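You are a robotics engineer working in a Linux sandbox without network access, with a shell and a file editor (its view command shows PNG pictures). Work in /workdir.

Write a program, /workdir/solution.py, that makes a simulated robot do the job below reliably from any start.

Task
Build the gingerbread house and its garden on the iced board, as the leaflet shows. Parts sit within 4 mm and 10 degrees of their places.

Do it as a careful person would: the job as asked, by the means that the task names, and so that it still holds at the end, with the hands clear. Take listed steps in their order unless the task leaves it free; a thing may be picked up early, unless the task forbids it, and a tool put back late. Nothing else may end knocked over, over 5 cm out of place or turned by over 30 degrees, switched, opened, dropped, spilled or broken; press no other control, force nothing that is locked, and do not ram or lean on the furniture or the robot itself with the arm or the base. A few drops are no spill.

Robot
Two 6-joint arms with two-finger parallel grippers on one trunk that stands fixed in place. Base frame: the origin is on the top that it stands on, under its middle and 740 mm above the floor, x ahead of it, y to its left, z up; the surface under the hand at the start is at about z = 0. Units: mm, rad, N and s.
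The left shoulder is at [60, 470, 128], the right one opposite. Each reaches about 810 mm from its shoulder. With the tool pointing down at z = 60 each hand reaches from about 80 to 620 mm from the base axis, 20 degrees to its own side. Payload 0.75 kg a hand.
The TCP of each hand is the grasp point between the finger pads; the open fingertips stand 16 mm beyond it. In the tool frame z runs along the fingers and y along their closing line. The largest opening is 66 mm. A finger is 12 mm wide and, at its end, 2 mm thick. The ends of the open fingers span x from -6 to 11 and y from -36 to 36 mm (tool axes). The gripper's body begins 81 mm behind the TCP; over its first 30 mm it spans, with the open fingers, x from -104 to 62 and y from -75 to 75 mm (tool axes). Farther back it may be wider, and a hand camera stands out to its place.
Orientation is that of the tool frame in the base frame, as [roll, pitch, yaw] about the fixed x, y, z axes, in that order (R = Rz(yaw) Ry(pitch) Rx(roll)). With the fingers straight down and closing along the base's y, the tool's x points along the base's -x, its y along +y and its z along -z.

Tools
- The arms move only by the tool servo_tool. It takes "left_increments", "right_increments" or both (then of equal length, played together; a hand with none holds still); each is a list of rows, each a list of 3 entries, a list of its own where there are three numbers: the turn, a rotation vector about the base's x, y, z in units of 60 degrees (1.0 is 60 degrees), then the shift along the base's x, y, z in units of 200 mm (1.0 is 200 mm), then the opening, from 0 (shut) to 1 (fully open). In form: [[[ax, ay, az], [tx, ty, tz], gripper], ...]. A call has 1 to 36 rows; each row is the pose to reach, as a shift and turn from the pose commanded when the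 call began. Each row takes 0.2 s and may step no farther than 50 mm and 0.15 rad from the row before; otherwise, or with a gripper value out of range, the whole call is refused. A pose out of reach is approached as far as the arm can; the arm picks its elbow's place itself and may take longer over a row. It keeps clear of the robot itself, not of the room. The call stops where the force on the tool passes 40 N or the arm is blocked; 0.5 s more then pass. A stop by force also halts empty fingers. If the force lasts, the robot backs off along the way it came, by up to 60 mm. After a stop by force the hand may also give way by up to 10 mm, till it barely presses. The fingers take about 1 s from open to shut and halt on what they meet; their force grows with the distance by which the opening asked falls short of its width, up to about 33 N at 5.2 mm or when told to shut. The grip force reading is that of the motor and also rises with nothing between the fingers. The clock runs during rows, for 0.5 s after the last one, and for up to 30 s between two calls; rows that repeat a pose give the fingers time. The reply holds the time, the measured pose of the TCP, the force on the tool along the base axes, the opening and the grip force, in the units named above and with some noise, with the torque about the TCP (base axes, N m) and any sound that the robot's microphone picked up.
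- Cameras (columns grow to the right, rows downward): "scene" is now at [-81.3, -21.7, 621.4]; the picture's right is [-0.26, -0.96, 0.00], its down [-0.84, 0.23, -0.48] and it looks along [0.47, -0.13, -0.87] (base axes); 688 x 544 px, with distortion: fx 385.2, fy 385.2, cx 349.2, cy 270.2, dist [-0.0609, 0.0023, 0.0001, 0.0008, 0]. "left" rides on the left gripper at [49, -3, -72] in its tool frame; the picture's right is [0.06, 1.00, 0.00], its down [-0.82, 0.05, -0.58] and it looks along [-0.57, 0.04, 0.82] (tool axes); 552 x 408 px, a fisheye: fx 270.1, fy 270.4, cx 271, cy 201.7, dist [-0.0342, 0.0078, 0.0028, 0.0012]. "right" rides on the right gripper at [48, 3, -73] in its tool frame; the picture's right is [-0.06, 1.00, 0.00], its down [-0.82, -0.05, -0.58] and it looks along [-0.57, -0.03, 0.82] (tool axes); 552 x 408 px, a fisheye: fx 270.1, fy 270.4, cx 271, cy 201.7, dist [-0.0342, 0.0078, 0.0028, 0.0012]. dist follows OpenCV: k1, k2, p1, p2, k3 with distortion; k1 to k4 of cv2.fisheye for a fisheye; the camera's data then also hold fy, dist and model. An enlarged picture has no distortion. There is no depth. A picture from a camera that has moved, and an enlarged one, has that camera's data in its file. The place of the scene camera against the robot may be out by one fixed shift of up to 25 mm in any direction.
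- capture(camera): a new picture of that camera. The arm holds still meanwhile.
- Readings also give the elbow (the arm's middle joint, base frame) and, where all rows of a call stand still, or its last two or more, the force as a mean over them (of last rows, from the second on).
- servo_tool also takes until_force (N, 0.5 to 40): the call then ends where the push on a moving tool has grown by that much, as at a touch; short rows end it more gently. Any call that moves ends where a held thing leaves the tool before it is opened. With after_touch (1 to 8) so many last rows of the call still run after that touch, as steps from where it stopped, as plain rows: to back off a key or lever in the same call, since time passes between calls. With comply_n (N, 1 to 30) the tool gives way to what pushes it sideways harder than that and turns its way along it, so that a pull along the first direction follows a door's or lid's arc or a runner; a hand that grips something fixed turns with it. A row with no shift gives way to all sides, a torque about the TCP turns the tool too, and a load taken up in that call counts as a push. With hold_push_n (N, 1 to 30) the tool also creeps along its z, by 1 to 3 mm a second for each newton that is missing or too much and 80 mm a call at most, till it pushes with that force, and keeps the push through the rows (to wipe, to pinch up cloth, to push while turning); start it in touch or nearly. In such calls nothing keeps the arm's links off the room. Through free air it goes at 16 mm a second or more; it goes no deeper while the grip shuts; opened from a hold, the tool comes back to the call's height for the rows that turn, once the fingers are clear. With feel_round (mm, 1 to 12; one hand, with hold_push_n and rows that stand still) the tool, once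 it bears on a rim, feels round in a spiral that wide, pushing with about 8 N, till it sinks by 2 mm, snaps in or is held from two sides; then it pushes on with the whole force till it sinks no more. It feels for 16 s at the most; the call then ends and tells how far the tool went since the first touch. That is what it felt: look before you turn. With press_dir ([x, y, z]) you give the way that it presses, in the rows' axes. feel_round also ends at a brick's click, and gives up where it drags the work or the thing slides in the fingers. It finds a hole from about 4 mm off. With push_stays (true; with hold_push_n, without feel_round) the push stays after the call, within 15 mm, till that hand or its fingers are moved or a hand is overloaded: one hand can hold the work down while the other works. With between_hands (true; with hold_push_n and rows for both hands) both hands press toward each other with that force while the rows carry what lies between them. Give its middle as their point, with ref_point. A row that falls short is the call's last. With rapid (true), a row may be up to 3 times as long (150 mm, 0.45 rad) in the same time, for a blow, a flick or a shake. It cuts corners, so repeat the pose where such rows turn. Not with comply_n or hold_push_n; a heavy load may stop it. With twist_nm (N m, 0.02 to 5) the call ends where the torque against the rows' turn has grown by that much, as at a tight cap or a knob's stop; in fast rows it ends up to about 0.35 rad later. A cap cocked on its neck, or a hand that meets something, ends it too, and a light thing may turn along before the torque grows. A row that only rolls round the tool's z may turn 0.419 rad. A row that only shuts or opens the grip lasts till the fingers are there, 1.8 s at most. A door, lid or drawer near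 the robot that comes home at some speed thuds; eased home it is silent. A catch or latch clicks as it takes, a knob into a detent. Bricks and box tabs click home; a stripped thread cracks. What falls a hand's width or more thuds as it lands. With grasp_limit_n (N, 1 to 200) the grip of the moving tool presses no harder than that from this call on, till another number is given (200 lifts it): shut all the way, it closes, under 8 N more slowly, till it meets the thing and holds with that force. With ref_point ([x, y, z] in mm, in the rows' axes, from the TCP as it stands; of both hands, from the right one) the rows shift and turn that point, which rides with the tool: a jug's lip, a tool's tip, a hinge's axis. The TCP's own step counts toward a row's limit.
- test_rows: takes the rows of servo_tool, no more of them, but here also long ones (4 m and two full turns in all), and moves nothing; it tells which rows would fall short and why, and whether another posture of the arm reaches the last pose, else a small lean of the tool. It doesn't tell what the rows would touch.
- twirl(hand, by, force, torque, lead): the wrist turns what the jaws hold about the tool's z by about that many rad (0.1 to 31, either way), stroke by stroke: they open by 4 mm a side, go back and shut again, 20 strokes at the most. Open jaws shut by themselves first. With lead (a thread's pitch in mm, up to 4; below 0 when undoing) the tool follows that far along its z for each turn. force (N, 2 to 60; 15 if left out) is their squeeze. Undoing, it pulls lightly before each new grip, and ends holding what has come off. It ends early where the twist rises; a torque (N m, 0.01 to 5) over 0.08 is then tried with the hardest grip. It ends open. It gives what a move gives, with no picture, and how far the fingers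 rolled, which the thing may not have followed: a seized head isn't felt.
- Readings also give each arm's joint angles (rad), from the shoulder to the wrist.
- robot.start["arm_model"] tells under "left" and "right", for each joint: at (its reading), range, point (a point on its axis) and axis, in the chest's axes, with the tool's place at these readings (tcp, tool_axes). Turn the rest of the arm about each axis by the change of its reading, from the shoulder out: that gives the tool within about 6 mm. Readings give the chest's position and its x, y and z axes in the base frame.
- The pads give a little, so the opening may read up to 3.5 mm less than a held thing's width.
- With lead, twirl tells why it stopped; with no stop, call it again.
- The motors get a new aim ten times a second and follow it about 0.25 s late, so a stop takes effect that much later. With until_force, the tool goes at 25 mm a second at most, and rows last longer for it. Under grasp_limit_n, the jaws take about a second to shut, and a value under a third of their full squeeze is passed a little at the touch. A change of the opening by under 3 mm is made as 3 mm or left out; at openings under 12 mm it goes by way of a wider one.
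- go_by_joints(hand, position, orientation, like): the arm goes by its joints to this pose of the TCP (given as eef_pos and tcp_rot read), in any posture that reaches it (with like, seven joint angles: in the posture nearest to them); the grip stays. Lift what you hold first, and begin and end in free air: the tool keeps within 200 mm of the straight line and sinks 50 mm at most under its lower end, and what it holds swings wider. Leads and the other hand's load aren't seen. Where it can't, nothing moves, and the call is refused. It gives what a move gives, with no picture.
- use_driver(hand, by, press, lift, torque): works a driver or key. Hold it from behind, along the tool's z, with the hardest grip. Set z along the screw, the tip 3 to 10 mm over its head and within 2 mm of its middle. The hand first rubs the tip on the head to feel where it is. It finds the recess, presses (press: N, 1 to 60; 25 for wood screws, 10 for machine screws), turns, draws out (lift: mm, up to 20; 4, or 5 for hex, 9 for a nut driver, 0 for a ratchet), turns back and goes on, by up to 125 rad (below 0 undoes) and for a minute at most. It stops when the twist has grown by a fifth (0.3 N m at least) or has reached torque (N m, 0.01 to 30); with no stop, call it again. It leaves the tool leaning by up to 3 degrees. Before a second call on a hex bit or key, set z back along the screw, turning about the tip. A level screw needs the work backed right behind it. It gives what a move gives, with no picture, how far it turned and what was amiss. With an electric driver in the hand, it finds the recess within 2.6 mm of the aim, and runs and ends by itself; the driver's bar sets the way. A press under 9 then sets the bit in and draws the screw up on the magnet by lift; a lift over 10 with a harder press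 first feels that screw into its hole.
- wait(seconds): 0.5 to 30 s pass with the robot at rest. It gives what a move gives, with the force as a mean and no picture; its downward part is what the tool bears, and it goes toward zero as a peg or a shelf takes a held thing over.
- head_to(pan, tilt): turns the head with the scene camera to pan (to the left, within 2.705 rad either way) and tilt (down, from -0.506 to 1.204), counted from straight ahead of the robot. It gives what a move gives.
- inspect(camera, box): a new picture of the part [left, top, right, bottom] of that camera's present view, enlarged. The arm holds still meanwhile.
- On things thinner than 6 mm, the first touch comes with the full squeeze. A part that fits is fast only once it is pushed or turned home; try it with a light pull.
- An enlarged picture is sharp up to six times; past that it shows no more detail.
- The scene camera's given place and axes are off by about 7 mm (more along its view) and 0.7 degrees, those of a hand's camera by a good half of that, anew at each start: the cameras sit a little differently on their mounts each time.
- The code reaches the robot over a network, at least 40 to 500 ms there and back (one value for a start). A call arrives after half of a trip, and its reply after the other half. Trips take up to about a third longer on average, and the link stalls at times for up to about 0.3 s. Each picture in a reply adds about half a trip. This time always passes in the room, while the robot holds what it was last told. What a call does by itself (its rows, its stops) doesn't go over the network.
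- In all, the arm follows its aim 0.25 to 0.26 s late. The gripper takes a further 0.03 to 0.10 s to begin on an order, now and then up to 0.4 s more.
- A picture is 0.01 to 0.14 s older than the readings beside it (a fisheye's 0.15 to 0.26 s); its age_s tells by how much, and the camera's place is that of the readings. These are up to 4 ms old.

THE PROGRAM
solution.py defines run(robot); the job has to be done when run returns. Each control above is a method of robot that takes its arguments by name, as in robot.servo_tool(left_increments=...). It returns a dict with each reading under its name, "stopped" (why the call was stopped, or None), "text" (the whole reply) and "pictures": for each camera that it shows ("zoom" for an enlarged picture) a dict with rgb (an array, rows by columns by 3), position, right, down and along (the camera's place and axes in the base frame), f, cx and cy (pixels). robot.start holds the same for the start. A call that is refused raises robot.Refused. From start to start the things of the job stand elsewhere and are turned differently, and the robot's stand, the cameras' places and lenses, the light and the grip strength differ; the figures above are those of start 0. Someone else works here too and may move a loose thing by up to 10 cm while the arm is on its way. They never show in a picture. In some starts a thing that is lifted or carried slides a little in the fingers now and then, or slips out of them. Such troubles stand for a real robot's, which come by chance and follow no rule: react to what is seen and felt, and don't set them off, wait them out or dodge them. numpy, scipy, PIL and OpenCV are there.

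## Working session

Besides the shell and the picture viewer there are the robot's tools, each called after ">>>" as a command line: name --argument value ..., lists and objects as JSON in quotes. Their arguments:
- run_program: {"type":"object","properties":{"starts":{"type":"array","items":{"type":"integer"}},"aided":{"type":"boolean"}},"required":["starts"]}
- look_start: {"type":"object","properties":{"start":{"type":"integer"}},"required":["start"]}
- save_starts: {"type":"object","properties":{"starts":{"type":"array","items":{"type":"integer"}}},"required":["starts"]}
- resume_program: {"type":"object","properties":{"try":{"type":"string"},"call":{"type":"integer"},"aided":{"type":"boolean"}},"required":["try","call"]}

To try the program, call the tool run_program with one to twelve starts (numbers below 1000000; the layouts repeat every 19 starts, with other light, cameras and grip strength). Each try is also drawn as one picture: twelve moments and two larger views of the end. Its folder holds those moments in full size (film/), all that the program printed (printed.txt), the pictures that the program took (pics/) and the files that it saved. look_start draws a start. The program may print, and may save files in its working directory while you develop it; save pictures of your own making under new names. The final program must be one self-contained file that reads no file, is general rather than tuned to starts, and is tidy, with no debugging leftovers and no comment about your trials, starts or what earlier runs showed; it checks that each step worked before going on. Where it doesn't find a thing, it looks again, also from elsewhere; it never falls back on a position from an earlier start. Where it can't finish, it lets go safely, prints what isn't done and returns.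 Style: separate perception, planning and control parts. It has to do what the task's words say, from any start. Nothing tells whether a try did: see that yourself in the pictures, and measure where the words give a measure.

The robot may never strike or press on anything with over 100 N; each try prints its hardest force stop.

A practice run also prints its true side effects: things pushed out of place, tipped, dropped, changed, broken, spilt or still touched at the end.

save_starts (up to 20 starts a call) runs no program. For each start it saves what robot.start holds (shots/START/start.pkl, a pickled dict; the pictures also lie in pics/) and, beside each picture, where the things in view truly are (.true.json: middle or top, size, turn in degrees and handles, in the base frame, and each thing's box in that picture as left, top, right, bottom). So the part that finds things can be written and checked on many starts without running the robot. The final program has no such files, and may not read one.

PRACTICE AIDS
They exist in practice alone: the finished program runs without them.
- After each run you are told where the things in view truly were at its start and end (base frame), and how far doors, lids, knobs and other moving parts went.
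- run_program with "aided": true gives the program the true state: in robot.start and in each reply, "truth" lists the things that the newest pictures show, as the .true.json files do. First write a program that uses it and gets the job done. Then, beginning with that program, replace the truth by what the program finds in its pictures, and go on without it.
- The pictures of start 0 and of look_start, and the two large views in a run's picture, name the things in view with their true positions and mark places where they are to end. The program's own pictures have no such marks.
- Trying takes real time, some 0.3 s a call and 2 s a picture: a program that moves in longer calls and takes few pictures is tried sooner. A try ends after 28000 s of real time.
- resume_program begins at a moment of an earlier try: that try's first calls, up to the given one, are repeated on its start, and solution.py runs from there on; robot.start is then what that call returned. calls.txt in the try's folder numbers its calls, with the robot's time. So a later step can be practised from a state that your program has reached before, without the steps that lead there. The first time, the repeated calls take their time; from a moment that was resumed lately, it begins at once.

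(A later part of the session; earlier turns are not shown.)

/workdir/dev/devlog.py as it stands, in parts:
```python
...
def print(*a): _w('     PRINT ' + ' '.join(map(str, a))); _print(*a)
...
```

>>> run_program --starts '[209,211,218,182,183,184,185,186,187,188,189,191]'

```text
start 209: the program ran to its end; ended at 1048 s after 647 calls; force stops 0; side effects: none; picture: runs/046_start209/film.png
truly, at the start (base frame, mm): iced cake board middle [342.0, -131.0, 11.0], turned 87.0 degrees; window gable middle [492.0, 106.0, 62.0], turned -94.0 degrees; door gable middle [450.0, 109.0, 62.0], turned -94.0 degrees; gingerbread wall middle [366.0, 115.0, 40.0], turned -94.0 degrees; gingerbread wall middle [408.0, 112.0, 40.0], turned -94.0 degrees; gingerbread roof middle [263.0, 96.0, 10.0], turned -104.0 degrees; gingerbread roof middle [193.0, 260.0, 10.0], turned -89.0 degrees; gingerbread chimney middle [97.0, 31.0, 20.0], turned 159.0 degrees; gingerbread tree middle [432.0, -332.0, 50.0], turned -95.0 degrees; gingerbread tree middle [474.0, -335.0, 50.0], turned -95.0 degrees; gingerbread man middle [390.0, -328.0, 44.0], turned -95.0 degrees; sugar snowman middle [138.0, -251.0, 24.0], turned -139.0 degrees; gingerbread fence middle [307.0, -321.0, 29.0], turned -95.0 degrees; gingerbread fence middle [349.0, -325.0, 29.0], turned -95.0 degrees; red gumdrop middle [212.0, -531.0, 9.0], turned -11.0 degrees; red gumdrop middle [179.0, -83.0, 9.0], turned -99.0 degrees
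truly, at the end (base frame, mm): iced cake board middle [342.0, -131.0, 11.0], turned 87.0 degrees; window gable middle [249.0, -127.0, 66.0], turned -93.0 degrees; door gable middle [334.0, -132.0, 66.0], turned -93.0 degrees; gingerbread wall middle [290.0, -172.0, 44.0], turned -3.0 degrees; gingerbread wall middle [295.0, -86.0, 44.0], turned -2.0 degrees; gingerbread roof middle [290.0, -169.0, 98.0], turned 87.0 degrees; gingerbread roof middle [294.0, -90.0, 98.0], turned -93.0 degrees; gingerbread chimney middle [292.0, -130.0, 135.0], turned -93.0 degrees; gingerbread tree middle [287.0, -231.0, 54.0], turned -93.0 degrees; gingerbread tree middle [296.0, -28.0, 54.0], turned 87.0 degrees; gingerbread man middle [380.0, -222.0, 48.0], turned 87.0 degrees; sugar snowman middle [387.0, -46.0, 38.0], turned -69.0 degrees; gingerbread fence middle [431.0, -224.0, 33.0], turned -92.0 degrees; gingerbread fence middle [440.0, -46.0, 33.0], turned 88.0 degrees; red gumdrop middle [366.0, -159.0, 23.0], turned -50.0 degrees; yellow gumdrop middle [402.0, -108.0, 23.0], turned -50.0 degrees
The house and its garden are built.

start 211: the program ran to its end; ended at 1252 s after 785 calls; force stops 0; side effects: none; picture: runs/046_start211/film.png
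truly, at the start (base frame, mm): iced cake board middle [194.0, -145.0, 11.0], turned -93.0 degrees; window gable middle [463.0, 84.0, 62.0], turned -84.0 degrees; door gable middle [422.0, 79.0, 62.0], turned -84.0 degrees; gingerbread wall middle [338.0, 70.0, 40.0], turned -84.0 degrees; gingerbread wall middle [380.0, 75.0, 40.0], turned -84.0 degrees; gingerbread roof middle [413.0, 237.0, 10.0], turned -5.0 degrees; gingerbread roof middle [78.0, 129.0, 10.0], turned -86.0 degrees; gingerbread chimney middle [293.0, 258.0, 20.0], turned -70.0 degrees; gingerbread tree middle [459.0, -352.0, 50.0], turned -96.0 degrees; gingerbread tree middle [501.0, -356.0, 50.0], turned -96.0 degrees; gingerbread man middle [418.0, -347.0, 44.0], turned -96.0 degrees; sugar snowman middle [436.0, -206.0, 24.0], turned 97.0 degrees; gingerbread fence middle [334.0, -338.0, 29.0], turned -96.0 degrees; gingerbread fence middle [376.0, -343.0, 29.0], turned -96.0 degrees; red gumdrop middle [182.0, -319.0, 9.0], turned -10.0 degrees; red gumdrop middle [422.0, -58.0, 9.0], turned -92.0 degrees
truly, at the end (base frame, mm): iced cake board middle [220.0, -144.0, 11.0], turned -93.0 degrees; window gable middle [313.0, -150.0, 66.0], turned -93.0 degrees; door gable middle [226.0, -145.0, 66.0], turned -93.0 degrees; gingerbread wall middle [272.0, -103.0, 44.0], turned 177.0 degrees; gingerbread wall middle [267.0, -190.0, 44.0], turned 177.0 degrees; gingerbread roof middle [272.0, -108.0, 98.0], turned -93.0 degrees; gingerbread roof middle [269.0, -187.0, 98.0], turned 87.0 degrees; gingerbread chimney middle [270.0, -147.0, 135.0], turned 87.0 degrees; gingerbread tree middle [277.0, -46.0, 54.0], turned 87.0 degrees; gingerbread tree middle [264.0, -248.0, 54.0], turned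 -93.0 degrees; gingerbread man middle [184.0, -54.0, 48.0], turned -93.0 degrees; sugar snowman middle [174.0, -229.0, 38.0], turned 14.0 degrees; gingerbread fence middle [131.0, -52.0, 33.0], turned 87.0 degrees; gingerbread fence middle [122.0, -228.0, 33.0], turned -92.0 degrees; red gumdrop middle [196.0, -117.0, 23.0], turned -153.0 degrees; red gumdrop middle [192.0, -169.0, 23.0], turned 130.0 degrees
The house and its garden are built.

start 218: the program ran to its end; ended at 1411 s after 811 calls; force stops 0; side effects: none; picture: runs/046_start218/film.png
truly, at the start (base frame, mm): iced cake board middle [209.0, -47.0, 11.0], turned -91.0 degrees; window gable middle [493.0, 217.0, 62.0], turned -97.0 degrees; door gable middle [451.0, 222.0, 62.0], turned -97.0 degrees; gingerbread wall middle [368.0, 232.0, 40.0], turned -97.0 degrees; gingerbread wall middle [409.0, 227.0, 40.0], turned -97.0 degrees; gingerbread roof middle [240.0, 159.0, 10.0], turned -101.0 degrees; gingerbread roof middle [255.0, 323.0, 10.0], turned -114.0 degrees; gingerbread chimney middle [449.0, 370.0, 20.0], turned -7.0 degrees; gingerbread tree middle [460.0, -235.0, 50.0], turned -90.0 degrees; gingerbread tree middle [502.0, -235.0, 50.0], turned -90.0 degrees; gingerbread man middle [418.0, -235.0, 44.0], turned -90.0 degrees; sugar snowman middle [432.0, -24.0, 24.0], turned 88.0 degrees; gingerbread fence middle [334.0, -235.0, 29.0], turned -90.0 degrees; gingerbread fence middle [376.0, -235.0, 29.0], turned -90.0 degrees; red gumdrop middle [354.0, 26.0, 9.0], turned -7.0 degrees; red gumdrop middle [287.0, -302.0, 9.0], turned -15.0 degrees
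truly, at the end (base frame, mm): iced cake board middle [236.0, -44.0, 11.0], turned -91.0 degrees; window gable middle [331.0, -45.0, 66.0], turned -91.0 degrees; door gable middle [244.0, -44.0, 66.0], turned -90.0 degrees; gingerbread wall middle [286.0, -2.0, 44.0], turned 179.0 degrees; gingerbread wall middle [285.0, -89.0, 44.0], turned 0.0 degrees; gingerbread roof middle [287.0, -84.0, 98.0], turned 90.0 degrees; gingerbread roof middle [289.0, -5.0, 98.0], turned -90.0 degrees; gingerbread chimney middle [285.0, -44.0, 135.0], turned -90.0 degrees; gingerbread tree middle [289.0, 55.0, 54.0], turned -91.0 degrees; gingerbread tree middle [286.0, -145.0, 54.0], turned -91.0 degrees; gingerbread man middle [196.0, 43.0, 48.0], turned -91.0 degrees; sugar snowman middle [195.0, -131.0, 38.0], turned -1.0 degrees; gingerbread fence middle [142.0, -131.0, 33.0], turned -91.0 degrees; gingerbread fence middle [144.0, 45.0, 33.0], turned -91.0 degrees; red gumdrop middle [210.0, -70.0, 23.0], turned -16.0 degrees; red gumdrop middle [210.0, -18.0, 23.0], turned -154.0 degrees
The house and its garden are built.

start 182: the program ran to its end; ended at 1131 s after 737 calls; force stops 0; side effects: none; picture: runs/046_start182/film.png
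truly, at the start (base frame, mm): iced cake board middle [383.0, 62.0, 11.0], turned -91.0 degrees; window gable middle [395.0, 284.0, 62.0], turned -111.0 degrees; door gable middle [356.0, 299.0, 62.0], turned -111.0 degrees; gingerbread wall middle [277.0, 329.0, 40.0], turned -111.0 degrees; gingerbread wall middle [316.0, 314.0, 40.0], turned -111.0 degrees; gingerbread roof middle [152.0, 191.0, 10.0], turned 90.0 degrees; gingerbread roof middle [456.0, 466.0, 10.0], turned -89.0 degrees; gingerbread chimney middle [492.0, 298.0, 20.0], turned 82.0 degrees; gingerbread tree middle [443.0, -131.0, 50.0], turned -92.0 degrees; gingerbread tree middle [485.0, -132.0, 50.0], turned -92.0 degrees; gingerbread man middle [401.0, -129.0, 44.0], turned -92.0 degrees; sugar snowman middle [324.0, -220.0, 24.0], turned 75.0 degrees; gingerbread fence middle [317.0, -127.0, 29.0], turned -92.0 degrees; gingerbread fence middle [359.0, -128.0, 29.0], turned -92.0 degrees; red gumdrop middle [487.0, -288.0, 9.0], turned 123.0 degrees; red gumdrop middle [232.0, -91.0, 9.0], turned 124.0 degrees
truly, at the end (base frame, mm): iced cake board middle [383.0, 62.0, 11.0], turned -91.0 degrees; window gable middle [476.0, 60.0, 66.0], turned 89.0 degrees; door gable middle [389.0, 62.0, 66.0], turned -91.0 degrees; gingerbread wall middle [433.0, 104.0, 44.0], turned 179.0 degrees; gingerbread wall middle [432.0, 18.0, 44.0], turned 179.0 degrees; gingerbread roof middle [431.0, 22.0, 98.0], turned 89.0 degrees; gingerbread roof middle [434.0, 101.0, 98.0], turned -91.0 degrees; gingerbread chimney middle [434.0, 61.0, 135.0], turned 89.0 degrees; gingerbread tree middle [434.0, 162.0, 54.0], turned -91.0 degrees; gingerbread tree middle [431.0, -39.0, 54.0], turned -91.0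 degrees; gingerbread man middle [342.0, 150.0, 48.0], turned -91.0 degrees; sugar snowman middle [339.0, -25.0, 38.0], turned -8.0 degrees; gingerbread fence middle [290.0, 152.0, 33.0], turned -91.0 degrees; gingerbread fence middle [287.0, -23.0, 33.0], turned -91.0 degrees; red gumdrop middle [357.0, 36.0, 23.0], turned -118.0 degrees; red gumdrop middle [357.0, 89.0, 23.0], turned -95.0 degrees
right roof: a move was stopped: stopped in row 14 (left hand): the held thing left the tool; the commanded pose is now the measured one
The house and its garden are built.

start 183: the program ran to its end; ended at 1317 s after 688 calls; force stops 0; side effects: none; picture: runs/046_start183/film.png
truly, at the start (base frame, mm): iced cake board middle [392.0, -49.0, 11.0], turned -91.0 degrees; window gable middle [459.0, 187.0, 62.0], turned -100.0 degrees; door gable middle [418.0, 194.0, 62.0], turned -100.0 degrees; gingerbread wall middle [335.0, 208.0, 40.0], turned -100.0 degrees; gingerbread wall middle [377.0, 201.0, 40.0], turned -100.0 degrees; gingerbread roof middle [145.0, 64.0, 10.0], turned -22.0 degrees; gingerbread roof middle [215.0, 294.0, 10.0], turned -6.0 degrees; gingerbread chimney middle [397.0, 393.0, 20.0], turned 42.0 degrees; gingerbread tree middle [428.0, -234.0, 50.0], turned -90.0 degrees; gingerbread tree middle [470.0, -234.0, 50.0], turned -90.0 degrees; gingerbread man middle [386.0, -233.0, 44.0], turned -90.0 degrees; sugar snowman middle [415.0, -300.0, 24.0], turned -89.0 degrees; gingerbread fence middle [302.0, -233.0, 29.0], turned -90.0 degrees; gingerbread fence middle [344.0, -233.0, 29.0], turned -90.0 degrees; red gumdrop middle [127.0, -310.0, 9.0], turned 139.0 degrees; red gumdrop middle [227.0, -96.0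, 9.0], turned 157.0 degrees
truly, at the end (base frame, mm): iced cake board middle [392.0, -49.0, 11.0], turned -91.0 degrees; window gable middle [485.0, -51.0, 66.0], turned -91.0 degrees; door gable middle [399.0, -48.0, 66.0], turned 89.0 degrees; gingerbread wall middle [443.0, -7.0, 44.0], turned 179.0 degrees; gingerbread wall middle [441.0, -94.0, 44.0], turned 179.0 degrees; gingerbread roof middle [442.0, -89.0, 98.0], turned 88.0 degrees; gingerbread roof middle [444.0, -10.0, 98.0], turned -92.0 degrees; gingerbread chimney middle [443.0, -50.0, 135.0], turned -92.0 degrees; gingerbread tree middle [443.0, 50.0, 54.0], turned -91.0 degrees; gingerbread tree middle [441.0, -151.0, 54.0], turned -91.0 degrees; gingerbread man middle [351.0, 39.0, 48.0], turned 89.0 degrees; sugar snowman middle [349.0, -136.0, 38.0], turned -167.0 degrees; gingerbread fence middle [298.0, -136.0, 33.0], turned -91.0 degrees; gingerbread fence middle [300.0, 41.0, 33.0], turned 89.0 degrees; red gumdrop middle [367.0, -76.0, 23.0], turned -56.0 degrees; red gumdrop middle [367.0, -24.0, 23.0], turned -22.0 degrees
The house and its garden are built.

start 184: the program ran to its end; ended at 1328 s after 716 calls; force stops 0; side effects: none; picture: runs/046_start184/film.png
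truly, at the start (base frame, mm): iced cake board middle [372.0, 70.0, 11.0], turned -91.0 degrees; window gable middle [439.0, 298.0, 62.0], turned -92.0 degrees; door gable middle [397.0, 300.0, 62.0], turned -92.0 degrees; gingerbread wall middle [313.0, 303.0, 40.0], turned -92.0 degrees; gingerbread wall middle [355.0, 302.0, 40.0], turned -92.0 degrees; gingerbread roof middle [88.0, 149.0, 10.0], turned -49.0 degrees; gingerbread roof middle [241.0, 457.0, 10.0], turned -136.0 degrees; gingerbread chimney middle [496.0, 427.0, 20.0], turned -62.0 degrees; gingerbread tree middle [460.0, -135.0, 50.0], turned -90.0 degrees; gingerbread tree middle [502.0, -135.0, 50.0], turned -90.0 degrees; gingerbread man middle [418.0, -135.0, 44.0], turned -90.0 degrees; sugar snowman middle [592.0, -213.0, 24.0], turned -75.0 degrees; gingerbread fence middle [334.0, -135.0, 29.0], turned -90.0 degrees; gingerbread fence middle [376.0, -135.0, 29.0], turned -90.0 degrees; red gumdrop middle [167.0, 49.0, 9.0], turned 136.0 degrees; red gumdrop middle [214.0, -31.0, 9.0], turned 139.0 degrees
truly, at the end (base frame, mm): iced cake board middle [373.0, 70.0, 11.0], turned -91.0 degrees; window gable middle [466.0, 70.0, 66.0], turned 89.0 degrees; door gable middle [380.0, 70.0, 66.0], turned -90.0 degrees; gingerbread wall middle [422.0, 114.0, 44.0], turned 179.0 degrees; gingerbread wall middle [422.0, 26.0, 44.0], turned -1.0 degrees; gingerbread roof middle [422.0, 30.0, 98.0], turned 90.0 degrees; gingerbread roof middle [424.0, 109.0, 98.0], turned 90.0 degrees; gingerbread chimney middle [423.0, 70.0, 135.0], turned 90.0 degrees; gingerbread tree middle [425.0, 169.0, 54.0], turned -91.0 degrees; gingerbread tree middle [421.0, -33.0, 54.0], turned -91.0 degrees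; gingerbread man middle [332.0, 158.0, 48.0], turned -91.0 degrees; sugar snowman middle [330.0, -18.0, 38.0], turned -126.0 degrees; gingerbread fence middle [280.0, 158.0, 33.0], turned -91.0 degrees; gingerbread fence middle [277.0, -17.0, 33.0], turned -90.0 degrees; red gumdrop middle [347.0, 97.0, 23.0], turned -51.0 degrees; red gumdrop middle [345.0, 45.0, 23.0], turned -96.0 degrees
right fence: the fence has slid in the fingers
The house and its garden are built.

start 185: the program ran to its end; ended at 1171 s after 699 calls; force stops 0; side effects: none; picture: runs/046_start185/film.png
truly, at the start (base frame, mm): iced cake board middle [313.0, -98.0, 11.0], turned -87.0 degrees; window gable middle [452.0, 150.0, 62.0], turned -84.0 degrees; door gable middle [410.0, 145.0, 62.0], turned -84.0 degrees; gingerbread wall middle [327.0, 136.0, 40.0], turned -84.0 degrees; gingerbread wall middle [368.0, 141.0, 40.0], turned -84.0 degrees; gingerbread roof middle [205.0, 157.0, 10.0], turned 109.0 degrees; gingerbread roof middle [199.0, 307.0, 10.0], turned -177.0 degrees; gingerbread chimney middle [345.0, 245.0, 20.0], turned -146.0 degrees; gingerbread tree middle [410.0, -285.0, 50.0], turned -90.0 degrees; gingerbread tree middle [452.0, -285.0, 50.0], turned -90.0 degrees; gingerbread man middle [368.0, -285.0, 44.0], turned -90.0 degrees; sugar snowman middle [220.0, -350.0, 24.0], turned 44.0 degrees; gingerbread fence middle [284.0, -285.0, 29.0], turned -90.0 degrees; gingerbread fence middle [326.0, -285.0, 29.0], turned -90.0 degrees; red gumdrop middle [109.0, -21.0, 9.0], turned -95.0 degrees; red gumdrop middle [502.0, -328.0, 9.0], turned 136.0 degrees
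truly, at the end (base frame, mm): iced cake board middle [313.0, -98.0, 11.0], turned -87.0 degrees; window gable middle [406.0, -94.0, 66.0], turned -87.0 degrees; door gable middle [318.0, -98.0, 66.0], turned -87.0 degrees; gingerbread wall middle [360.0, -51.0, 44.0], turned -177.0 degrees; gingerbread wall middle [364.0, -139.0, 44.0], turned -177.0 degrees; gingerbread roof middle [364.0, -136.0, 98.0], turned -87.0 degrees; gingerbread roof middle [360.0, -57.0, 98.0], turned 93.0 degrees; gingerbread chimney middle [362.0, -96.0, 135.0], turned 93.0 degrees; gingerbread tree middle [358.0, 5.0, 54.0], turned 93.0 degrees; gingerbread tree middle [369.0, -196.0, 54.0], turned -88.0 degrees; gingerbread man middle [266.0, -13.0, 48.0], turned -87.0 degrees; sugar snowman middle [276.0, -188.0, 38.0], turned 177.0 degrees; gingerbread fence middle [214.0, -15.0, 33.0], turned 93.0 degrees; gingerbread fence middle [223.0, -191.0, 33.0], turned -87.0 degrees; red gumdrop middle [288.0, -126.0, 23.0], turned 120.0 degrees; red gumdrop middle [286.0, -73.0, 23.0], turned 52.0 degrees
left wall: the wall has slid in the fingers
right green gumdrop: the green gumdrop isn't where it was
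The house and its garden are built.

start 186: the program ran to its end; ended at 1095 s after 688 calls; force stops 0; side effects: none; picture: runs/046_start186/film.png
truly, at the start (base frame, mm): iced cake board middle [387.0, -86.0, 11.0], turned -84.0 degrees; window gable middle [443.0, 169.0, 62.0], turned -86.0 degrees; door gable middle [401.0, 166.0, 62.0], turned -86.0 degrees; gingerbread wall middle [317.0, 160.0, 40.0], turned -86.0 degrees; gingerbread wall middle [359.0, 163.0, 40.0], turned -86.0 degrees; gingerbread roof middle [128.0, 25.0, 10.0], turned -168.0 degrees; gingerbread roof middle [140.0, 261.0, 10.0], turned 81.0 degrees; gingerbread chimney middle [351.0, 296.0, 20.0], turned -77.0 degrees; gingerbread tree middle [445.0, -322.0, 50.0], turned -90.0 degrees; gingerbread tree middle [487.0, -322.0, 50.0], turned -90.0 degrees; gingerbread man middle [403.0, -322.0, 44.0], turned -90.0 degrees; sugar snowman middle [548.0, -361.0, 24.0], turned 43.0 degrees; gingerbread fence middle [319.0, -322.0, 29.0], turned -90.0 degrees; gingerbread fence middle [361.0, -322.0, 29.0], turned -90.0 degrees; red gumdrop middle [166.0, -160.0, 9.0], turned 41.0 degrees; red gumdrop middle [475.0, -449.0, 9.0], turned 59.0 degrees
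truly, at the end (base frame, mm): iced cake board middle [387.0, -86.0, 11.0], turned -84.0 degrees; window gable middle [480.0, -77.0, 66.0], turned -84.0 degrees; door gable middle [393.0, -85.0, 66.0], turned -85.0 degrees; gingerbread wall middle [432.0, -39.0, 44.0], turned 6.0 degrees; gingerbread wall middle [441.0, -125.0, 44.0], turned -174.0 degrees; gingerbread roof middle [440.0, -120.0, 98.0], turned -85.0 degrees; gingerbread roof middle [435.0, -41.0, 98.0], turned -85.0 degrees; gingerbread chimney middle [436.0, -81.0, 135.0], turned 95.0 degrees; gingerbread tree middle [427.0, 18.0, 54.0], turned 96.0 degrees; gingerbread tree middle [447.0, -182.0, 54.0], turned -85.0 degrees; gingerbread man middle [337.0, -3.0, 48.0], turned -84.0 degrees; sugar snowman middle [355.0, -178.0, 38.0], turned -32.0 degrees; gingerbread fence middle [302.0, -183.0, 33.0], turned -84.0 degrees; gingerbread fence middle [285.0, -9.0, 33.0], turned 96.0 degrees; red gumdrop middle [358.0, -64.0, 23.0], turned -68.0 degrees; red gumdrop middle [364.0, -115.0, 23.0], turned -151.0 degrees
The house and its garden are built.

start 187: the program ran to its end; ended at 1163 s after 668 calls; force stops 0; side effects: none; picture: runs/046_start187/film.png
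truly, at the start (base frame, mm): iced cake board middle [370.0, -85.0, 11.0], turned -90.0 degrees; window gable middle [502.0, 160.0, 62.0], turned -94.0 degrees; door gable middle [460.0, 163.0, 62.0], turned -94.0 degrees; gingerbread wall middle [376.0, 169.0, 40.0], turned -94.0 degrees; gingerbread wall middle [418.0, 166.0, 40.0], turned -94.0 degrees; gingerbread roof middle [172.0, 34.0, 10.0], turned 157.0 degrees; gingerbread roof middle [239.0, 291.0, 10.0], turned -140.0 degrees; gingerbread chimney middle [643.0, 181.0, 20.0], turned -176.0 degrees; gingerbread tree middle [444.0, -302.0, 50.0], turned -92.0 degrees; gingerbread tree middle [486.0, -304.0, 50.0], turned -92.0 degrees; gingerbread man middle [402.0, -300.0, 44.0], turned -92.0 degrees; sugar snowman middle [185.0, -184.0, 24.0], turned 1.0 degrees; gingerbread fence middle [318.0, -297.0, 29.0], turned -92.0 degrees; gingerbread fence middle [360.0, -299.0, 29.0], turned -92.0 degrees; red gumdrop middle [278.0, -332.0, 9.0], turned -92.0 degrees; red gumdrop middle [189.0, -75.0, 9.0], turned -2.0 degrees
truly, at the end (base frame, mm): iced cake board middle [370.0, -85.0, 11.0], turned -90.0 degrees; window gable middle [464.0, -85.0, 66.0], turned -90.0 degrees; door gable middle [376.0, -85.0, 66.0], turned -90.0 degrees; gingerbread wall middle [419.0, -42.0, 44.0], turned 0.0 degrees; gingerbread wall middle [419.0, -129.0, 44.0], turned -180.0 degrees; gingerbread roof middle [420.0, -125.0, 98.0], turned -90.0 degrees; gingerbread roof middle [419.0, -46.0, 98.0], turned -90.0 degrees; gingerbread chimney middle [421.0, -85.0, 135.0], turned 90.0 degrees; gingerbread tree middle [419.0, 15.0, 54.0], turned 90.0 degrees; gingerbread tree middle [420.0, -186.0, 54.0], turned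 -90.0 degrees; gingerbread man middle [328.0, 3.0, 48.0], turned -90.0 degrees; sugar snowman middle [328.0, -173.0, 38.0], turned -90.0 degrees; gingerbread fence middle [276.0, 3.0, 33.0], turned 90.0 degrees; gingerbread fence middle [276.0, -172.0, 33.0], turned -90.0 degrees; red gumdrop middle [343.0, -111.0, 23.0], turned 177.0 degrees; red gumdrop middle [343.0, -59.0, 23.0], turned -120.0 degrees
The house and its garden are built.

start 188: the program ran to its end; ended at 1281 s after 688 calls; force stops 0; side effects: none; picture: runs/046_start188/film.png
truly, at the start (base frame, mm): iced cake board middle [366.0, -23.0, 11.0], turned -90.0 degrees; window gable middle [504.0, 224.0, 62.0], turned -92.0 degrees; door gable middle [462.0, 225.0, 62.0], turned -92.0 degrees; gingerbread wall middle [378.0, 228.0, 40.0], turned -92.0 degrees; gingerbread wall middle [420.0, 227.0, 40.0], turned -92.0 degrees; gingerbread roof middle [168.0, 203.0, 10.0], turned 119.0 degrees; gingerbread roof middle [213.0, 350.0, 10.0], turned 63.0 degrees; gingerbread chimney middle [412.0, 393.0, 20.0], turned -94.0 degrees; gingerbread tree middle [458.0, -250.0, 50.0], turned -83.0 degrees; gingerbread tree middle [499.0, -244.0, 50.0], turned -83.0 degrees; gingerbread man middle [416.0, -255.0, 44.0], turned -83.0 degrees; sugar snowman middle [201.0, -114.0, 24.0], turned 30.0 degrees; gingerbread fence middle [333.0, -266.0, 29.0], turned -83.0 degrees; gingerbread fence middle [374.0, -260.0, 29.0], turned -83.0 degrees; red gumdrop middle [59.0, -214.0, 9.0], turned 25.0 degrees; red gumdrop middle [358.0, -341.0, 9.0], turned 4.0 degrees
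truly, at the end (base frame, mm): iced cake board middle [366.0, -23.0, 11.0], turned -90.0 degrees; window gable middle [459.0, -23.0, 66.0], turned 89.0 degrees; door gable middle [372.0, -24.0, 66.0], turned 90.0 degrees; gingerbread wall middle [415.0, 19.0, 44.0], turned -180.0 degrees; gingerbread wall middle [414.0, -67.0, 44.0], turned 180.0 degrees; gingerbread roof middle [416.0, 16.0, 98.0], turned 91.0 degrees; gingerbread roof middle [416.0, -63.0, 98.0], turned -89.0 degrees; gingerbread chimney middle [416.0, -24.0, 135.0], turned 91.0 degrees; gingerbread tree middle [417.0, 76.0, 54.0], turned -91.0 degrees; gingerbread tree middle [416.0, -125.0, 54.0], turned -91.0 degrees; gingerbread man middle [324.0, 65.0, 48.0], turned 90.0 degrees; sugar snowman middle [324.0, -111.0, 38.0], turned -131.0 degrees; gingerbread fence middle [271.0, -109.0, 33.0], turned -90.0 degrees; gingerbread fence middle [272.0, 66.0, 33.0], turned 90.0 degrees; red gumdrop middle [340.0, 3.0, 23.0], turned -103.0 degrees; red gumdrop middle [341.0, -49.0, 23.0], turned 178.0 degrees
The house and its garden are built.

start 189: the program ran to its end; ended at 1033 s after 674 calls; force stops 0; side effects: none; picture: runs/046_start189/film.png
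truly, at the start (base frame, mm): iced cake board middle [364.0, -38.0, 11.0], turned -90.0 degrees; window gable middle [468.0, 225.0, 62.0], turned -87.0 degrees; door gable middle [426.0, 223.0, 62.0], turned -87.0 degrees; gingerbread wall middle [342.0, 219.0, 40.0], turned -87.0 degrees; gingerbread wall middle [384.0, 221.0, 40.0], turned -87.0 degrees; gingerbread roof middle [94.0, 118.0, 10.0], turned 172.0 degrees; gingerbread roof middle [262.0, 359.0, 10.0], turned -116.0 degrees; gingerbread chimney middle [556.0, 262.0, 20.0], turned -13.0 degrees; gingerbread tree middle [439.0, -243.0, 50.0], turned -91.0 degrees; gingerbread tree middle [481.0, -243.0, 50.0], turned -91.0 degrees; gingerbread man middle [397.0, -242.0, 44.0], turned -91.0 degrees; sugar snowman middle [129.0, -270.0, 24.0], turned 116.0 degrees; gingerbread fence middle [313.0, -240.0, 29.0], turned -91.0 degrees; gingerbread fence middle [355.0, -241.0, 29.0], turned -91.0 degrees; red gumdrop middle [200.0, -42.0, 9.0], turned 23.0 degrees; red gumdrop middle [208.0, -181.0, 9.0], turned -113.0 degrees
truly, at the end (base frame, mm): iced cake board middle [364.0, -38.0, 11.0], turned -90.0 degrees; window gable middle [457.0, -39.0, 66.0], turned -90.0 degrees; door gable middle [371.0, -38.0, 66.0], turned -90.0 degrees; gingerbread wall middle [414.0, 6.0, 44.0], turned 0.0 degrees; gingerbread wall middle [413.0, -82.0, 44.0], turned 0.0 degrees; gingerbread roof middle [413.0, -78.0, 98.0], turned -90.0 degrees; gingerbread roof middle [414.0, 1.0, 98.0], turned -90.0 degrees; gingerbread chimney middle [414.0, -39.0, 135.0], turned -90.0 degrees; gingerbread tree middle [415.0, 62.0, 54.0], turned -90.0 degrees; gingerbread tree middle [414.0, -140.0, 54.0], turned -90.0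 degrees; gingerbread man middle [323.0, 49.0, 48.0], turned 90.0 degrees; sugar snowman middle [322.0, -126.0, 38.0], turned -110.0 degrees; gingerbread fence middle [270.0, -126.0, 33.0], turned -90.0 degrees; gingerbread fence middle [271.0, 51.0, 33.0], turned -90.0 degrees; red gumdrop middle [337.0, -65.0, 23.0], turned -90.0 degrees; red gumdrop middle [337.0, -12.0, 23.0], turned 144.0 degrees
The house and its garden are built.

start 191: the program ran to its end; ended at 1128 s after 711 calls; force stops 0; side effects: none; picture: runs/046_start191/film.png
truly, at the start (base frame, mm): iced cake board middle [398.0, -47.0, 11.0], turned -90.0 degrees; window gable middle [483.0, 204.0, 62.0], turned -78.0 degrees; door gable middle [442.0, 195.0, 62.0], turned -78.0 degrees; gingerbread wall middle [360.0, 177.0, 40.0], turned -78.0 degrees; gingerbread wall middle [401.0, 186.0, 40.0], turned -78.0 degrees; gingerbread roof middle [191.0, -132.0, 10.0], turned 154.0 degrees; gingerbread roof middle [181.0, 314.0, 10.0], turned -61.0 degrees; gingerbread chimney middle [121.0, 200.0, 20.0], turned -14.0 degrees; gingerbread tree middle [433.0, -241.0, 50.0], turned -88.0 degrees; gingerbread tree middle [475.0, -240.0, 50.0], turned -88.0 degrees; gingerbread man middle [391.0, -243.0, 44.0], turned -88.0 degrees; sugar snowman middle [266.0, -324.0, 24.0], turned -36.0 degrees; gingerbread fence middle [307.0, -245.0, 29.0], turned -88.0 degrees; gingerbread fence middle [349.0, -244.0, 29.0], turned -88.0 degrees; red gumdrop middle [138.0, -349.0, 9.0], turned -56.0 degrees; red gumdrop middle [214.0, 50.0, 9.0], turned 180.0 degrees
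truly, at the end (base frame, mm): iced cake board middle [399.0, -47.0, 11.0], turned -90.0 degrees; window gable middle [492.0, -48.0, 66.0], turned -90.0 degrees; door gable middle [406.0, -47.0, 66.0], turned -90.0 degrees; gingerbread wall middle [448.0, -4.0, 44.0], turned 180.0 degrees; gingerbread wall middle [448.0, -92.0, 44.0], turned 0.0 degrees; gingerbread roof middle [448.0, -87.0, 98.0], turned -90.0 degrees; gingerbread roof middle [449.0, -8.0, 98.0], turned -90.0 degrees; gingerbread chimney middle [450.0, -47.0, 135.0], turned 90.0 degrees; gingerbread tree middle [448.0, -148.0, 54.0], turned -90.0 degrees; gingerbread tree middle [449.0, 53.0, 54.0], turned -90.0 degrees; gingerbread man middle [357.0, 41.0, 48.0], turned 90.0 degrees; sugar snowman middle [356.0, -135.0, 38.0], turned -127.0 degrees; gingerbread fence middle [305.0, -135.0, 33.0], turned -90.0 degrees; gingerbread fence middle [304.0, 40.0, 33.0], turned 90.0 degrees; red gumdrop middle [373.0, -72.0, 23.0], turned 83.0 degrees; red gumdrop middle [372.0, -22.0, 23.0], turned 30.0 degrees
right wall: the wall has slid in the fingers
The house and its garden are built.
```

```bash
cd /workdir; cp solution.py final_v2.py; head -3 dev/e040.txt; cat dev/ends.py; cat dev/chk.py; ls runs/046_start182 runs/046_start182/film
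```

```text
148: B 387 -86 -84; W 480 -78 66 -84; D 393 -86 66 -84; w 433 -39 44 6; w 441 -125 44 -174; r 439 -121 98 -85; r 433 -42 98 -85; c 437 -82 135 95; t 426 19 54 96; t 447 -183 54 -85; m 337 -3 48 -84; s 355 -178 38 0; f 286 -9 33 -84; f 302 -183 33 -84; g 359 -63 23 0; g 364 -114 23 0
149: B 370 -85 -90; W 463 -85 66 -90; D 376 -85 66 -90; w 419 -41 44 0; w 419 -129 44 -180; r 420 -125 98 -90; r 420 -45 98 -90; c 420 -85 135 90; t 421 16 54 91; t 420 -186 54 -90; m 327 3 48 -90; s 328 -171 38 0; f 276 2 33 90; f 276 -172 33 -90; g 344 -111 23 0; g 343 -58 23 0
150: B 366 -23 -90; W 459 -23 66 -91; D 372 -23 66 -90; w 415 20 44 179; w 415 -67 44 0; r 416 17 98 90; r 416 -63 98 -90; c 416 -23 135 90; t 416 77 54 -90; t 415 -124 54 -91; m 324 66 48 90; s 323 -110 38 0; f 271 -110 33 -90; f 272 66 33 -90; g 340 3 23 0; g 340 -49 23 0
# ends.py file : lines "start: B x y yaw; W x y z yaw; ..." against the true seats
import sys, numpy as np
S={'W':[(0,93.5,66,0)],'D':[(0,6.5,66,0)],'w':[(43.5,50,44,90),(-43.5,50,44,90)],'r':[(39.5,50,98,0),(-39.5,50,98,0)],'c':[(0,50,135,0)],
't':[(101,50,54,0),(-101,50,54,0)],'m':[(-88,-42,48,0)],'s':[(88,-42,38,None)],'f':[(88,-94,33,0),(-88,-94,33,0)],
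'g':[(26,-26,23,None),(-26,-26,23,None)],'y':[(26,-59,23,None),(-26,-59,23,None)],'G':[(26,-92,23,None),(-26,-92,23,None)]}
for line in open(sys.argv[1]):
    if ':' not in line: continue
    n,rest=line.split(':'); items=[i.split() for i in rest.split(';')]
    bx,by,ba=map(float,items[0][1:]); a=np.radians(ba); R=np.array([[np.cos(a),np.sin(a)],[-np.sin(a),np.cos(a)]]); out=[]; used=set()
    for k,*v in items[1:]:
        x,y,z,yaw=map(float,v); p=np.r_[R@(x-bx,y-by),z]; s=min(S[k],key=lambda s:np.linalg.norm(p-s[:3])); used.add((k,s))
        out.append((round(np.linalg.norm(p-s[:3]),1),k,0 if s[3] is None else abs((yaw-ba-s[3]+90)%180-90)))
    print(n,len(used),'worst',[(k,float(e)) for e,k,t in sorted(out)[::-1][:3]],'yaw',max(t for e,k,t in out))
# chk.py <run glob>: errors of the last true poses against the seats, and a montage of the end pictures
import sys, glob, pickle, numpy as np, cv2, re
sys.path.insert(0, '/workdir')
src = ''.join(open(f).read() for f in sorted(glob.glob('/workdir/src/[0-9]*.py'))); exec(src)
ims = []
for run in sorted(glob.glob('/workdir/runs/' + sys.argv[1])):
    T = []
    try:
        f = open(run + '/truth.pkl', 'rb')
        while True: T.append(pickle.load(f))
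    except (EOFError, FileNotFoundError): pass
    out = []
    for seat in leaflet_seats() if T else []:
        for n, things in T[::-1]:
            b = [t for t in things if 'board' in t['name']]
            if not b: continue
            B = shift(*b[0]['centre'][:2]) @ turn(z=b[0]['yaw'] * DEG)
            c = apply(B @ seat.pose, SHAPES[seat.name].centre)
            near = [t for t in things if t['name'].endswith(seat.name) and np.linalg.norm(t['centre'] - c) < 20]
            if near:
                e = (near[0]['centre'] - c); out.append((np.linalg.norm(e - (0, 0, .7)), near[0]['tilt'], seat.label)); break
        else: out += [(99, 0, seat.label)] * ('yellow' not in seat.name and 'green' not in seat.name)
    if out: print(run.split('/')[-1], ' | '.join('%s %.1f' % (l, e) for e, t, l in sorted(out)[::-1][:4]), 'tilt', max(t for e, t, l in out if 'roof' not in l))
    im = cv2.imread(run + '/film.png'); 
    log = open(run + '/calls.txt').read()
    pics = sorted(glob.glob(run + '/pics/*_zoom.png'), key=lambda p: int(p.split('/')[-1].split('_')[0]))[-40:]
    def score(p):
        h = cv2.cvtColor(cv2.imread(p), cv2.COLOR_BGR2HSV); m = (h[..., 0] > 92) & (h[..., 0] < 115) & (h[..., 1] > 35) & (h[..., 2] > 110)
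        edge = m[:4].any() or m[-4:].any() or m[:, :4].mean() > .02 or m[:, -4:].mean() > .02
        return (not edge) * (m.mean() > .06)
    p = next((p for p in pics[::-1] if score(p)), pics[-1]); im = cv2.imread(p); im = cv2.resize(im, (380, int(380 * im.shape[0] / im.shape[1])), interpolation=cv2.INTER_AREA)
    tile = np.zeros((400, 380, 3), np.uint8); tile[:min(400, len(im))] = im[:400]
    cv2.putText(tile, run.split('start')[-1] + ' ' + p.split('/')[-1][:3], (4, 18), 0, .6, (0, 255, 255), 2); ims.append(tile)
ims += [ims[0] * 0] * (-len(ims) % 4)
cv2.imwrite('/workdir/v/a.png', np.vstack([np.hstack(ims[i:i + 4]) for i in range(0, len(ims), 4)]))
runs/046_start182:
calls.txt
film
film.png
pics
printed.txt
solution.py

runs/046_start182/film:
00_0s.png
01_35s.png
02_78s.png
03_119s.png
04_188s.png
05_260s.png
06_373s.png
07_518s.png
08_724s.png
09_859s.png
10_1010s.png
11_1131s.png
```

```bash
cd /workdir; cat > dev/e046.txt <<'EOF'
209: B 342 -131 87; W 249 -127 66 -93; D 334 -132 66 -93; w 290 -172 44 -3; w 295 -86 44 -2; r 290 -169 98 87; r 294 -90 98 -93; c 292 -130 135 -93; t 287 -231 54 -93; t 296 -28 54 87; m 380 -222 48 87; s 387 -46 38 0; f 431 -224 33 -92; f 440 -46 33 88; g 366 -159 23 0; y 402 -108 23 0
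211: B 220 -144 -93; W 313 -150 66 -93; D 226 -145 66 -93; w 272 -103 44 177; w 267 -190 44 177; r 272 -108 98 -93; r 269 -187 98 87; c 270 -147 135 87; t 277 -46 54 87; t 264 -248 54 -93; m 184 -54 48 -93; s 174 -229 38 0; f 131 -52 33 87; f 122 -228 33 -92; g 196 -117 23 0; g 192 -169 23 0
218: B 236 -44 -91; W 331 -45 66 -91; D 244 -44 66 -90; w 286 -2 44 179; w 285 -89 44 0; r 287 -84 98 90; r 289 -5 98 -90; c 285 -44 135 -90; t 289 55 54 -91; t 286 -145 54 -91; m 196 43 48 -91; s 195 -131 38 0; f 142 -131 33 -91; f 144 45 33 -91; g 210 -70 23 0; g 210 -18 23 0
182: B 383 62 -91; W 476 60 66 89; D 389 62 66 -91; w 433 104 44 179; w 432 18 44 179; r 431 22 98 89; r 434 101 98 -91; c 434 61 135 89; t 434 162 54 -91; t 431 -39 54 -91; m 342 150 48 -91; s 339 -25 38 0; f 290 152 33 -91; f 287 -23 33 -91; g 357 36 23 0; g 357 89 23 0
183: B 392 -49 -91; W 485 -51 66 -91; D 399 -48 66 89; w 443 -7 44 179; w 441 -94 44 179; r 442 -89 98 88; r 444 -10 98 -92; c 443 -50 135 -92; t 443 50 54 -91; t 441 -151 54 -91; m 351 39 48 89; s 349 -136 38 0; f 298 -136 33 -91; f 300 41 33 89; g 367 -76 23 0; g 367 -24 23 0
184: B 373 70 -91; W 466 70 66 89; D 380 70 66 -90; w 422 114 44 179; w 422 26 44 -1; r 422 30 98 90; r 424 109 98 90; c 423 70 135 90; t 425 169 54 -91; t 421 -33 54 -91; m 332 158 48 -91; s 330 -18 38 0; f 280 158 33 -91; f 277 -17 33 -90; g 347 97 23 0; g 345 45 23 0
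185: B 313 -98 -87; W 406 -94 66 -87; D 318 -98 66 -87; w 360 -51 44 -177; w 364 -139 44 -177; r 364 -136 98 -87; r 360 -57 98 93; c 362 -96 135 93; t 358 5 54 93; t 369 -196 54 -88; m 266 -13 48 -87; s 276 -188 38 0; f 214 -15 33 93; f 223 -191 33 -87; g 288 -126 23 0; g 286 -73 23 0
186: B 387 -86 -84; W 480 -77 66 -84; D 393 -85 66 -85; w 432 -39 44 6; w 441 -125 44 -174; r 440 -120 98 -85; r 435 -41 98 -85; c 436 -81 135 95; t 427 18 54 96; t 447 -182 54 -85; m 337 -3 48 -84; s 355 -178 38 0; f 302 -183 33 -84; f 285 -9 33 96; g 358 -64 23 0; g 364 -115 23 0
187: B 370 -85 -90; W 464 -85 66 -90; D 376 -85 66 -90; w 419 -42 44 0; w 419 -129 44 -180; r 420 -125 98 -90; r 419 -46 98 -90; c 421 -85 135 90; t 419 15 54 90; t 420 -186 54 -90; m 328 3 48 -90; s 328 -173 38 0; f 276 3 33 90; f 276 -172 33 -90; g 343 -111 23 0; g 343 -59 23 0
188: B 366 -23 -90; W 459 -23 66 89; D 372 -24 66 90; w 415 19 44 -180; w 414 -67 44 180; r 416 16 98 91; r 416 -63 98 -89; c 416 -24 135 91; t 417 76 54 -91; t 416 -125 54 -91; m 324 65 48 90; s 324 -111 38 0; f 271 -109 33 -90; f 272 66 33 90; g 340 3 23 0; g 341 -49 23 0
189: B 364 -38 -90; W 457 -39 66 -90; D 371 -38 66 -90; w 414 6 44 0; w 413 -82 44 0; r 413 -78 98 -90; r 414 1 98 -90; c 414 -39 135 -90; t 415 62 54 -90; t 414 -140 54 -90; m 323 49 48 90; s 322 -126 38 0; f 270 -126 33 -90; f 271 51 33 -90; g 337 -65 23 0; g 337 -12 23 0
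191: B 399 -47 -90; W 492 -48 66 -90; D 406 -47 66 -90; w 448 -4 44 180; w 448 -92 44 0; r 448 -87 98 -90; r 449 -8 98 -90; c 450 -47 135 90; t 448 -148 54 -90; t 449 53 54 -90; m 357 41 48 90; s 356 -135 38 0; f 305 -135 33 -90; f 304 40 33 90; g 373 -72 23 0; g 372 -22 23 0
EOF
python dev/ends.py dev/e046.txt; python dev/chk.py '046_*'; grep -n "left the tool" -B3 -A3 runs/046_start182/calls.txt | cut -c1-200
```

```text
209 15 worst [('f', 2.1), ('D', 2.0), ('t', 1.8)] yaw 1.0
211 15 worst [('t', 1.8), ('r', 1.5), ('m', 1.3)] yaw 1.0
218 15 worst [('s', 2.5), ('r', 2.3), ('t', 2.0)] yaw 1.0
182 15 worst [('r', 1.4), ('f', 1.4), ('w', 1.0)] yaw 0.0
183 15 worst [('g', 2.1), ('f', 1.7), ('g', 1.5)] yaw 1.0
184 15 worst [('w', 2.2), ('f', 1.7), ('W', 1.7)] yaw 1.0
185 15 worst [('r', 1.5), ('D', 1.5), ('r', 1.4)] yaw 1.0
186 15 worst [('r', 2.5), ('t', 1.9), ('w', 1.5)] yaw 1.0
187 15 worst [('t', 1.4), ('w', 1.1), ('w', 1.1)] yaw 0.0
188 15 worst [('t', 2.2), ('f', 2.2), ('w', 2.1)] yaw 1.0
189 15 worst [('t', 1.4), ('m', 1.4), ('g', 1.4)] yaw 0.0
191 15 worst [('w', 1.8), ('g', 1.4), ('f', 1.4)] yaw 0.0
```

View /workdir/v/a.png

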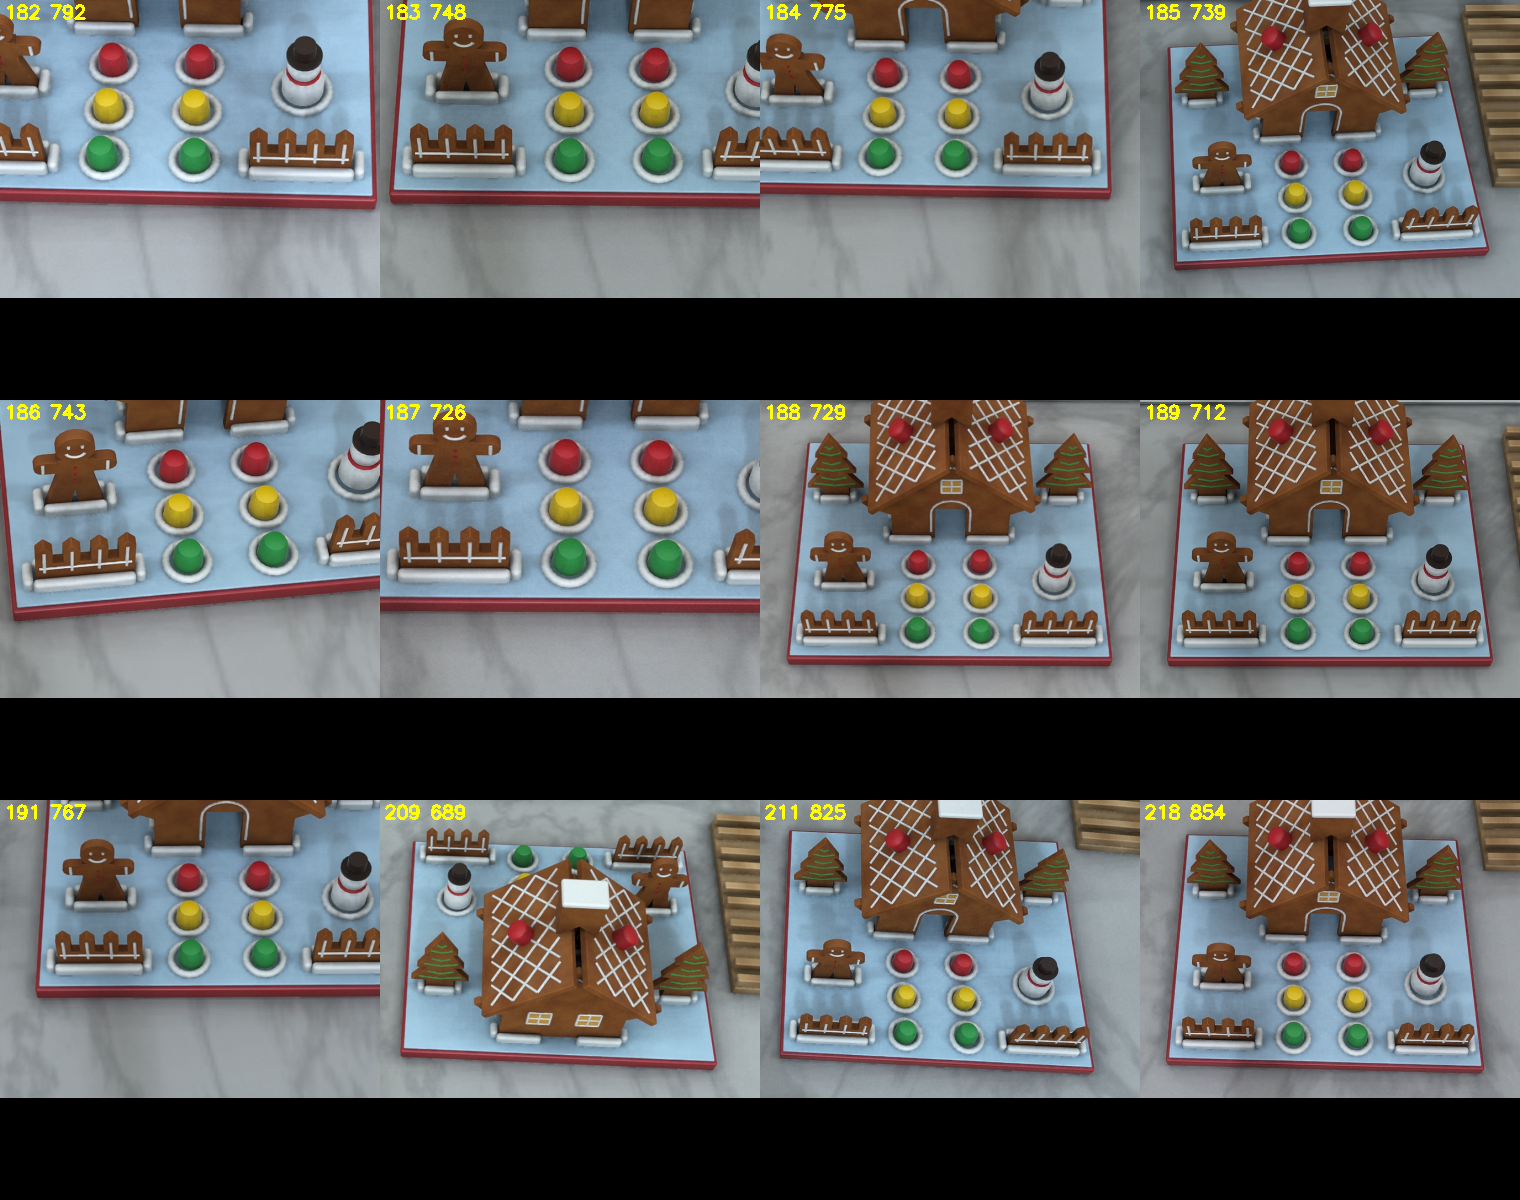

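View /workdir/runs/046_start209/film.png

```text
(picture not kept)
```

View /workdir/runs/046_start182/film.png

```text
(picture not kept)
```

```bash
cd /workdir; python - <<'EOF'
import glob,cv2,numpy as np
pics=sorted(glob.glob('runs/046_start209/pics/*.png'),key=lambda p:int(p.split('/')[-1].split('_')[0]))[-130:]
def sc(p):
    h=cv2.cvtColor(cv2.imread(p),cv2.COLOR_BGR2HSV); s=h[...,1]>130
    y=((h[...,0]>20)&(h[...,0]<32)&s&(h[...,2]>120)).mean(); g=((h[...,0]>50)&(h[...,0]<80)&s).mean(); r=(((h[...,0]>172)|(h[...,0]<3))&s).mean()
    return min(y,g,r)
best=sorted(sorted(pics,key=sc)[-6:],key=pics.index); print(best)
ims=[cv2.resize(cv2.imread(p),(480,360)) for p in best]
for im,p in zip(ims,best): cv2.putText(im,p.split('/')[-1][:3],(4,20),0,.7,(0,255,255),2)
cv2.imwrite('v/a.png',np.vstack([np.hstack(ims[:3]),np.hstack(ims[3:])]))
EOF
```

```text
['runs/046_start209/pics/584_zoom.png', 'runs/046_start209/pics/598_zoom.png', 'runs/046_start209/pics/617_zoom.png', 'runs/046_start209/pics/627_zoom.png', 'runs/046_start209/pics/646_zoom.png', 'runs/046_start209/pics/671_zoom.png']
```

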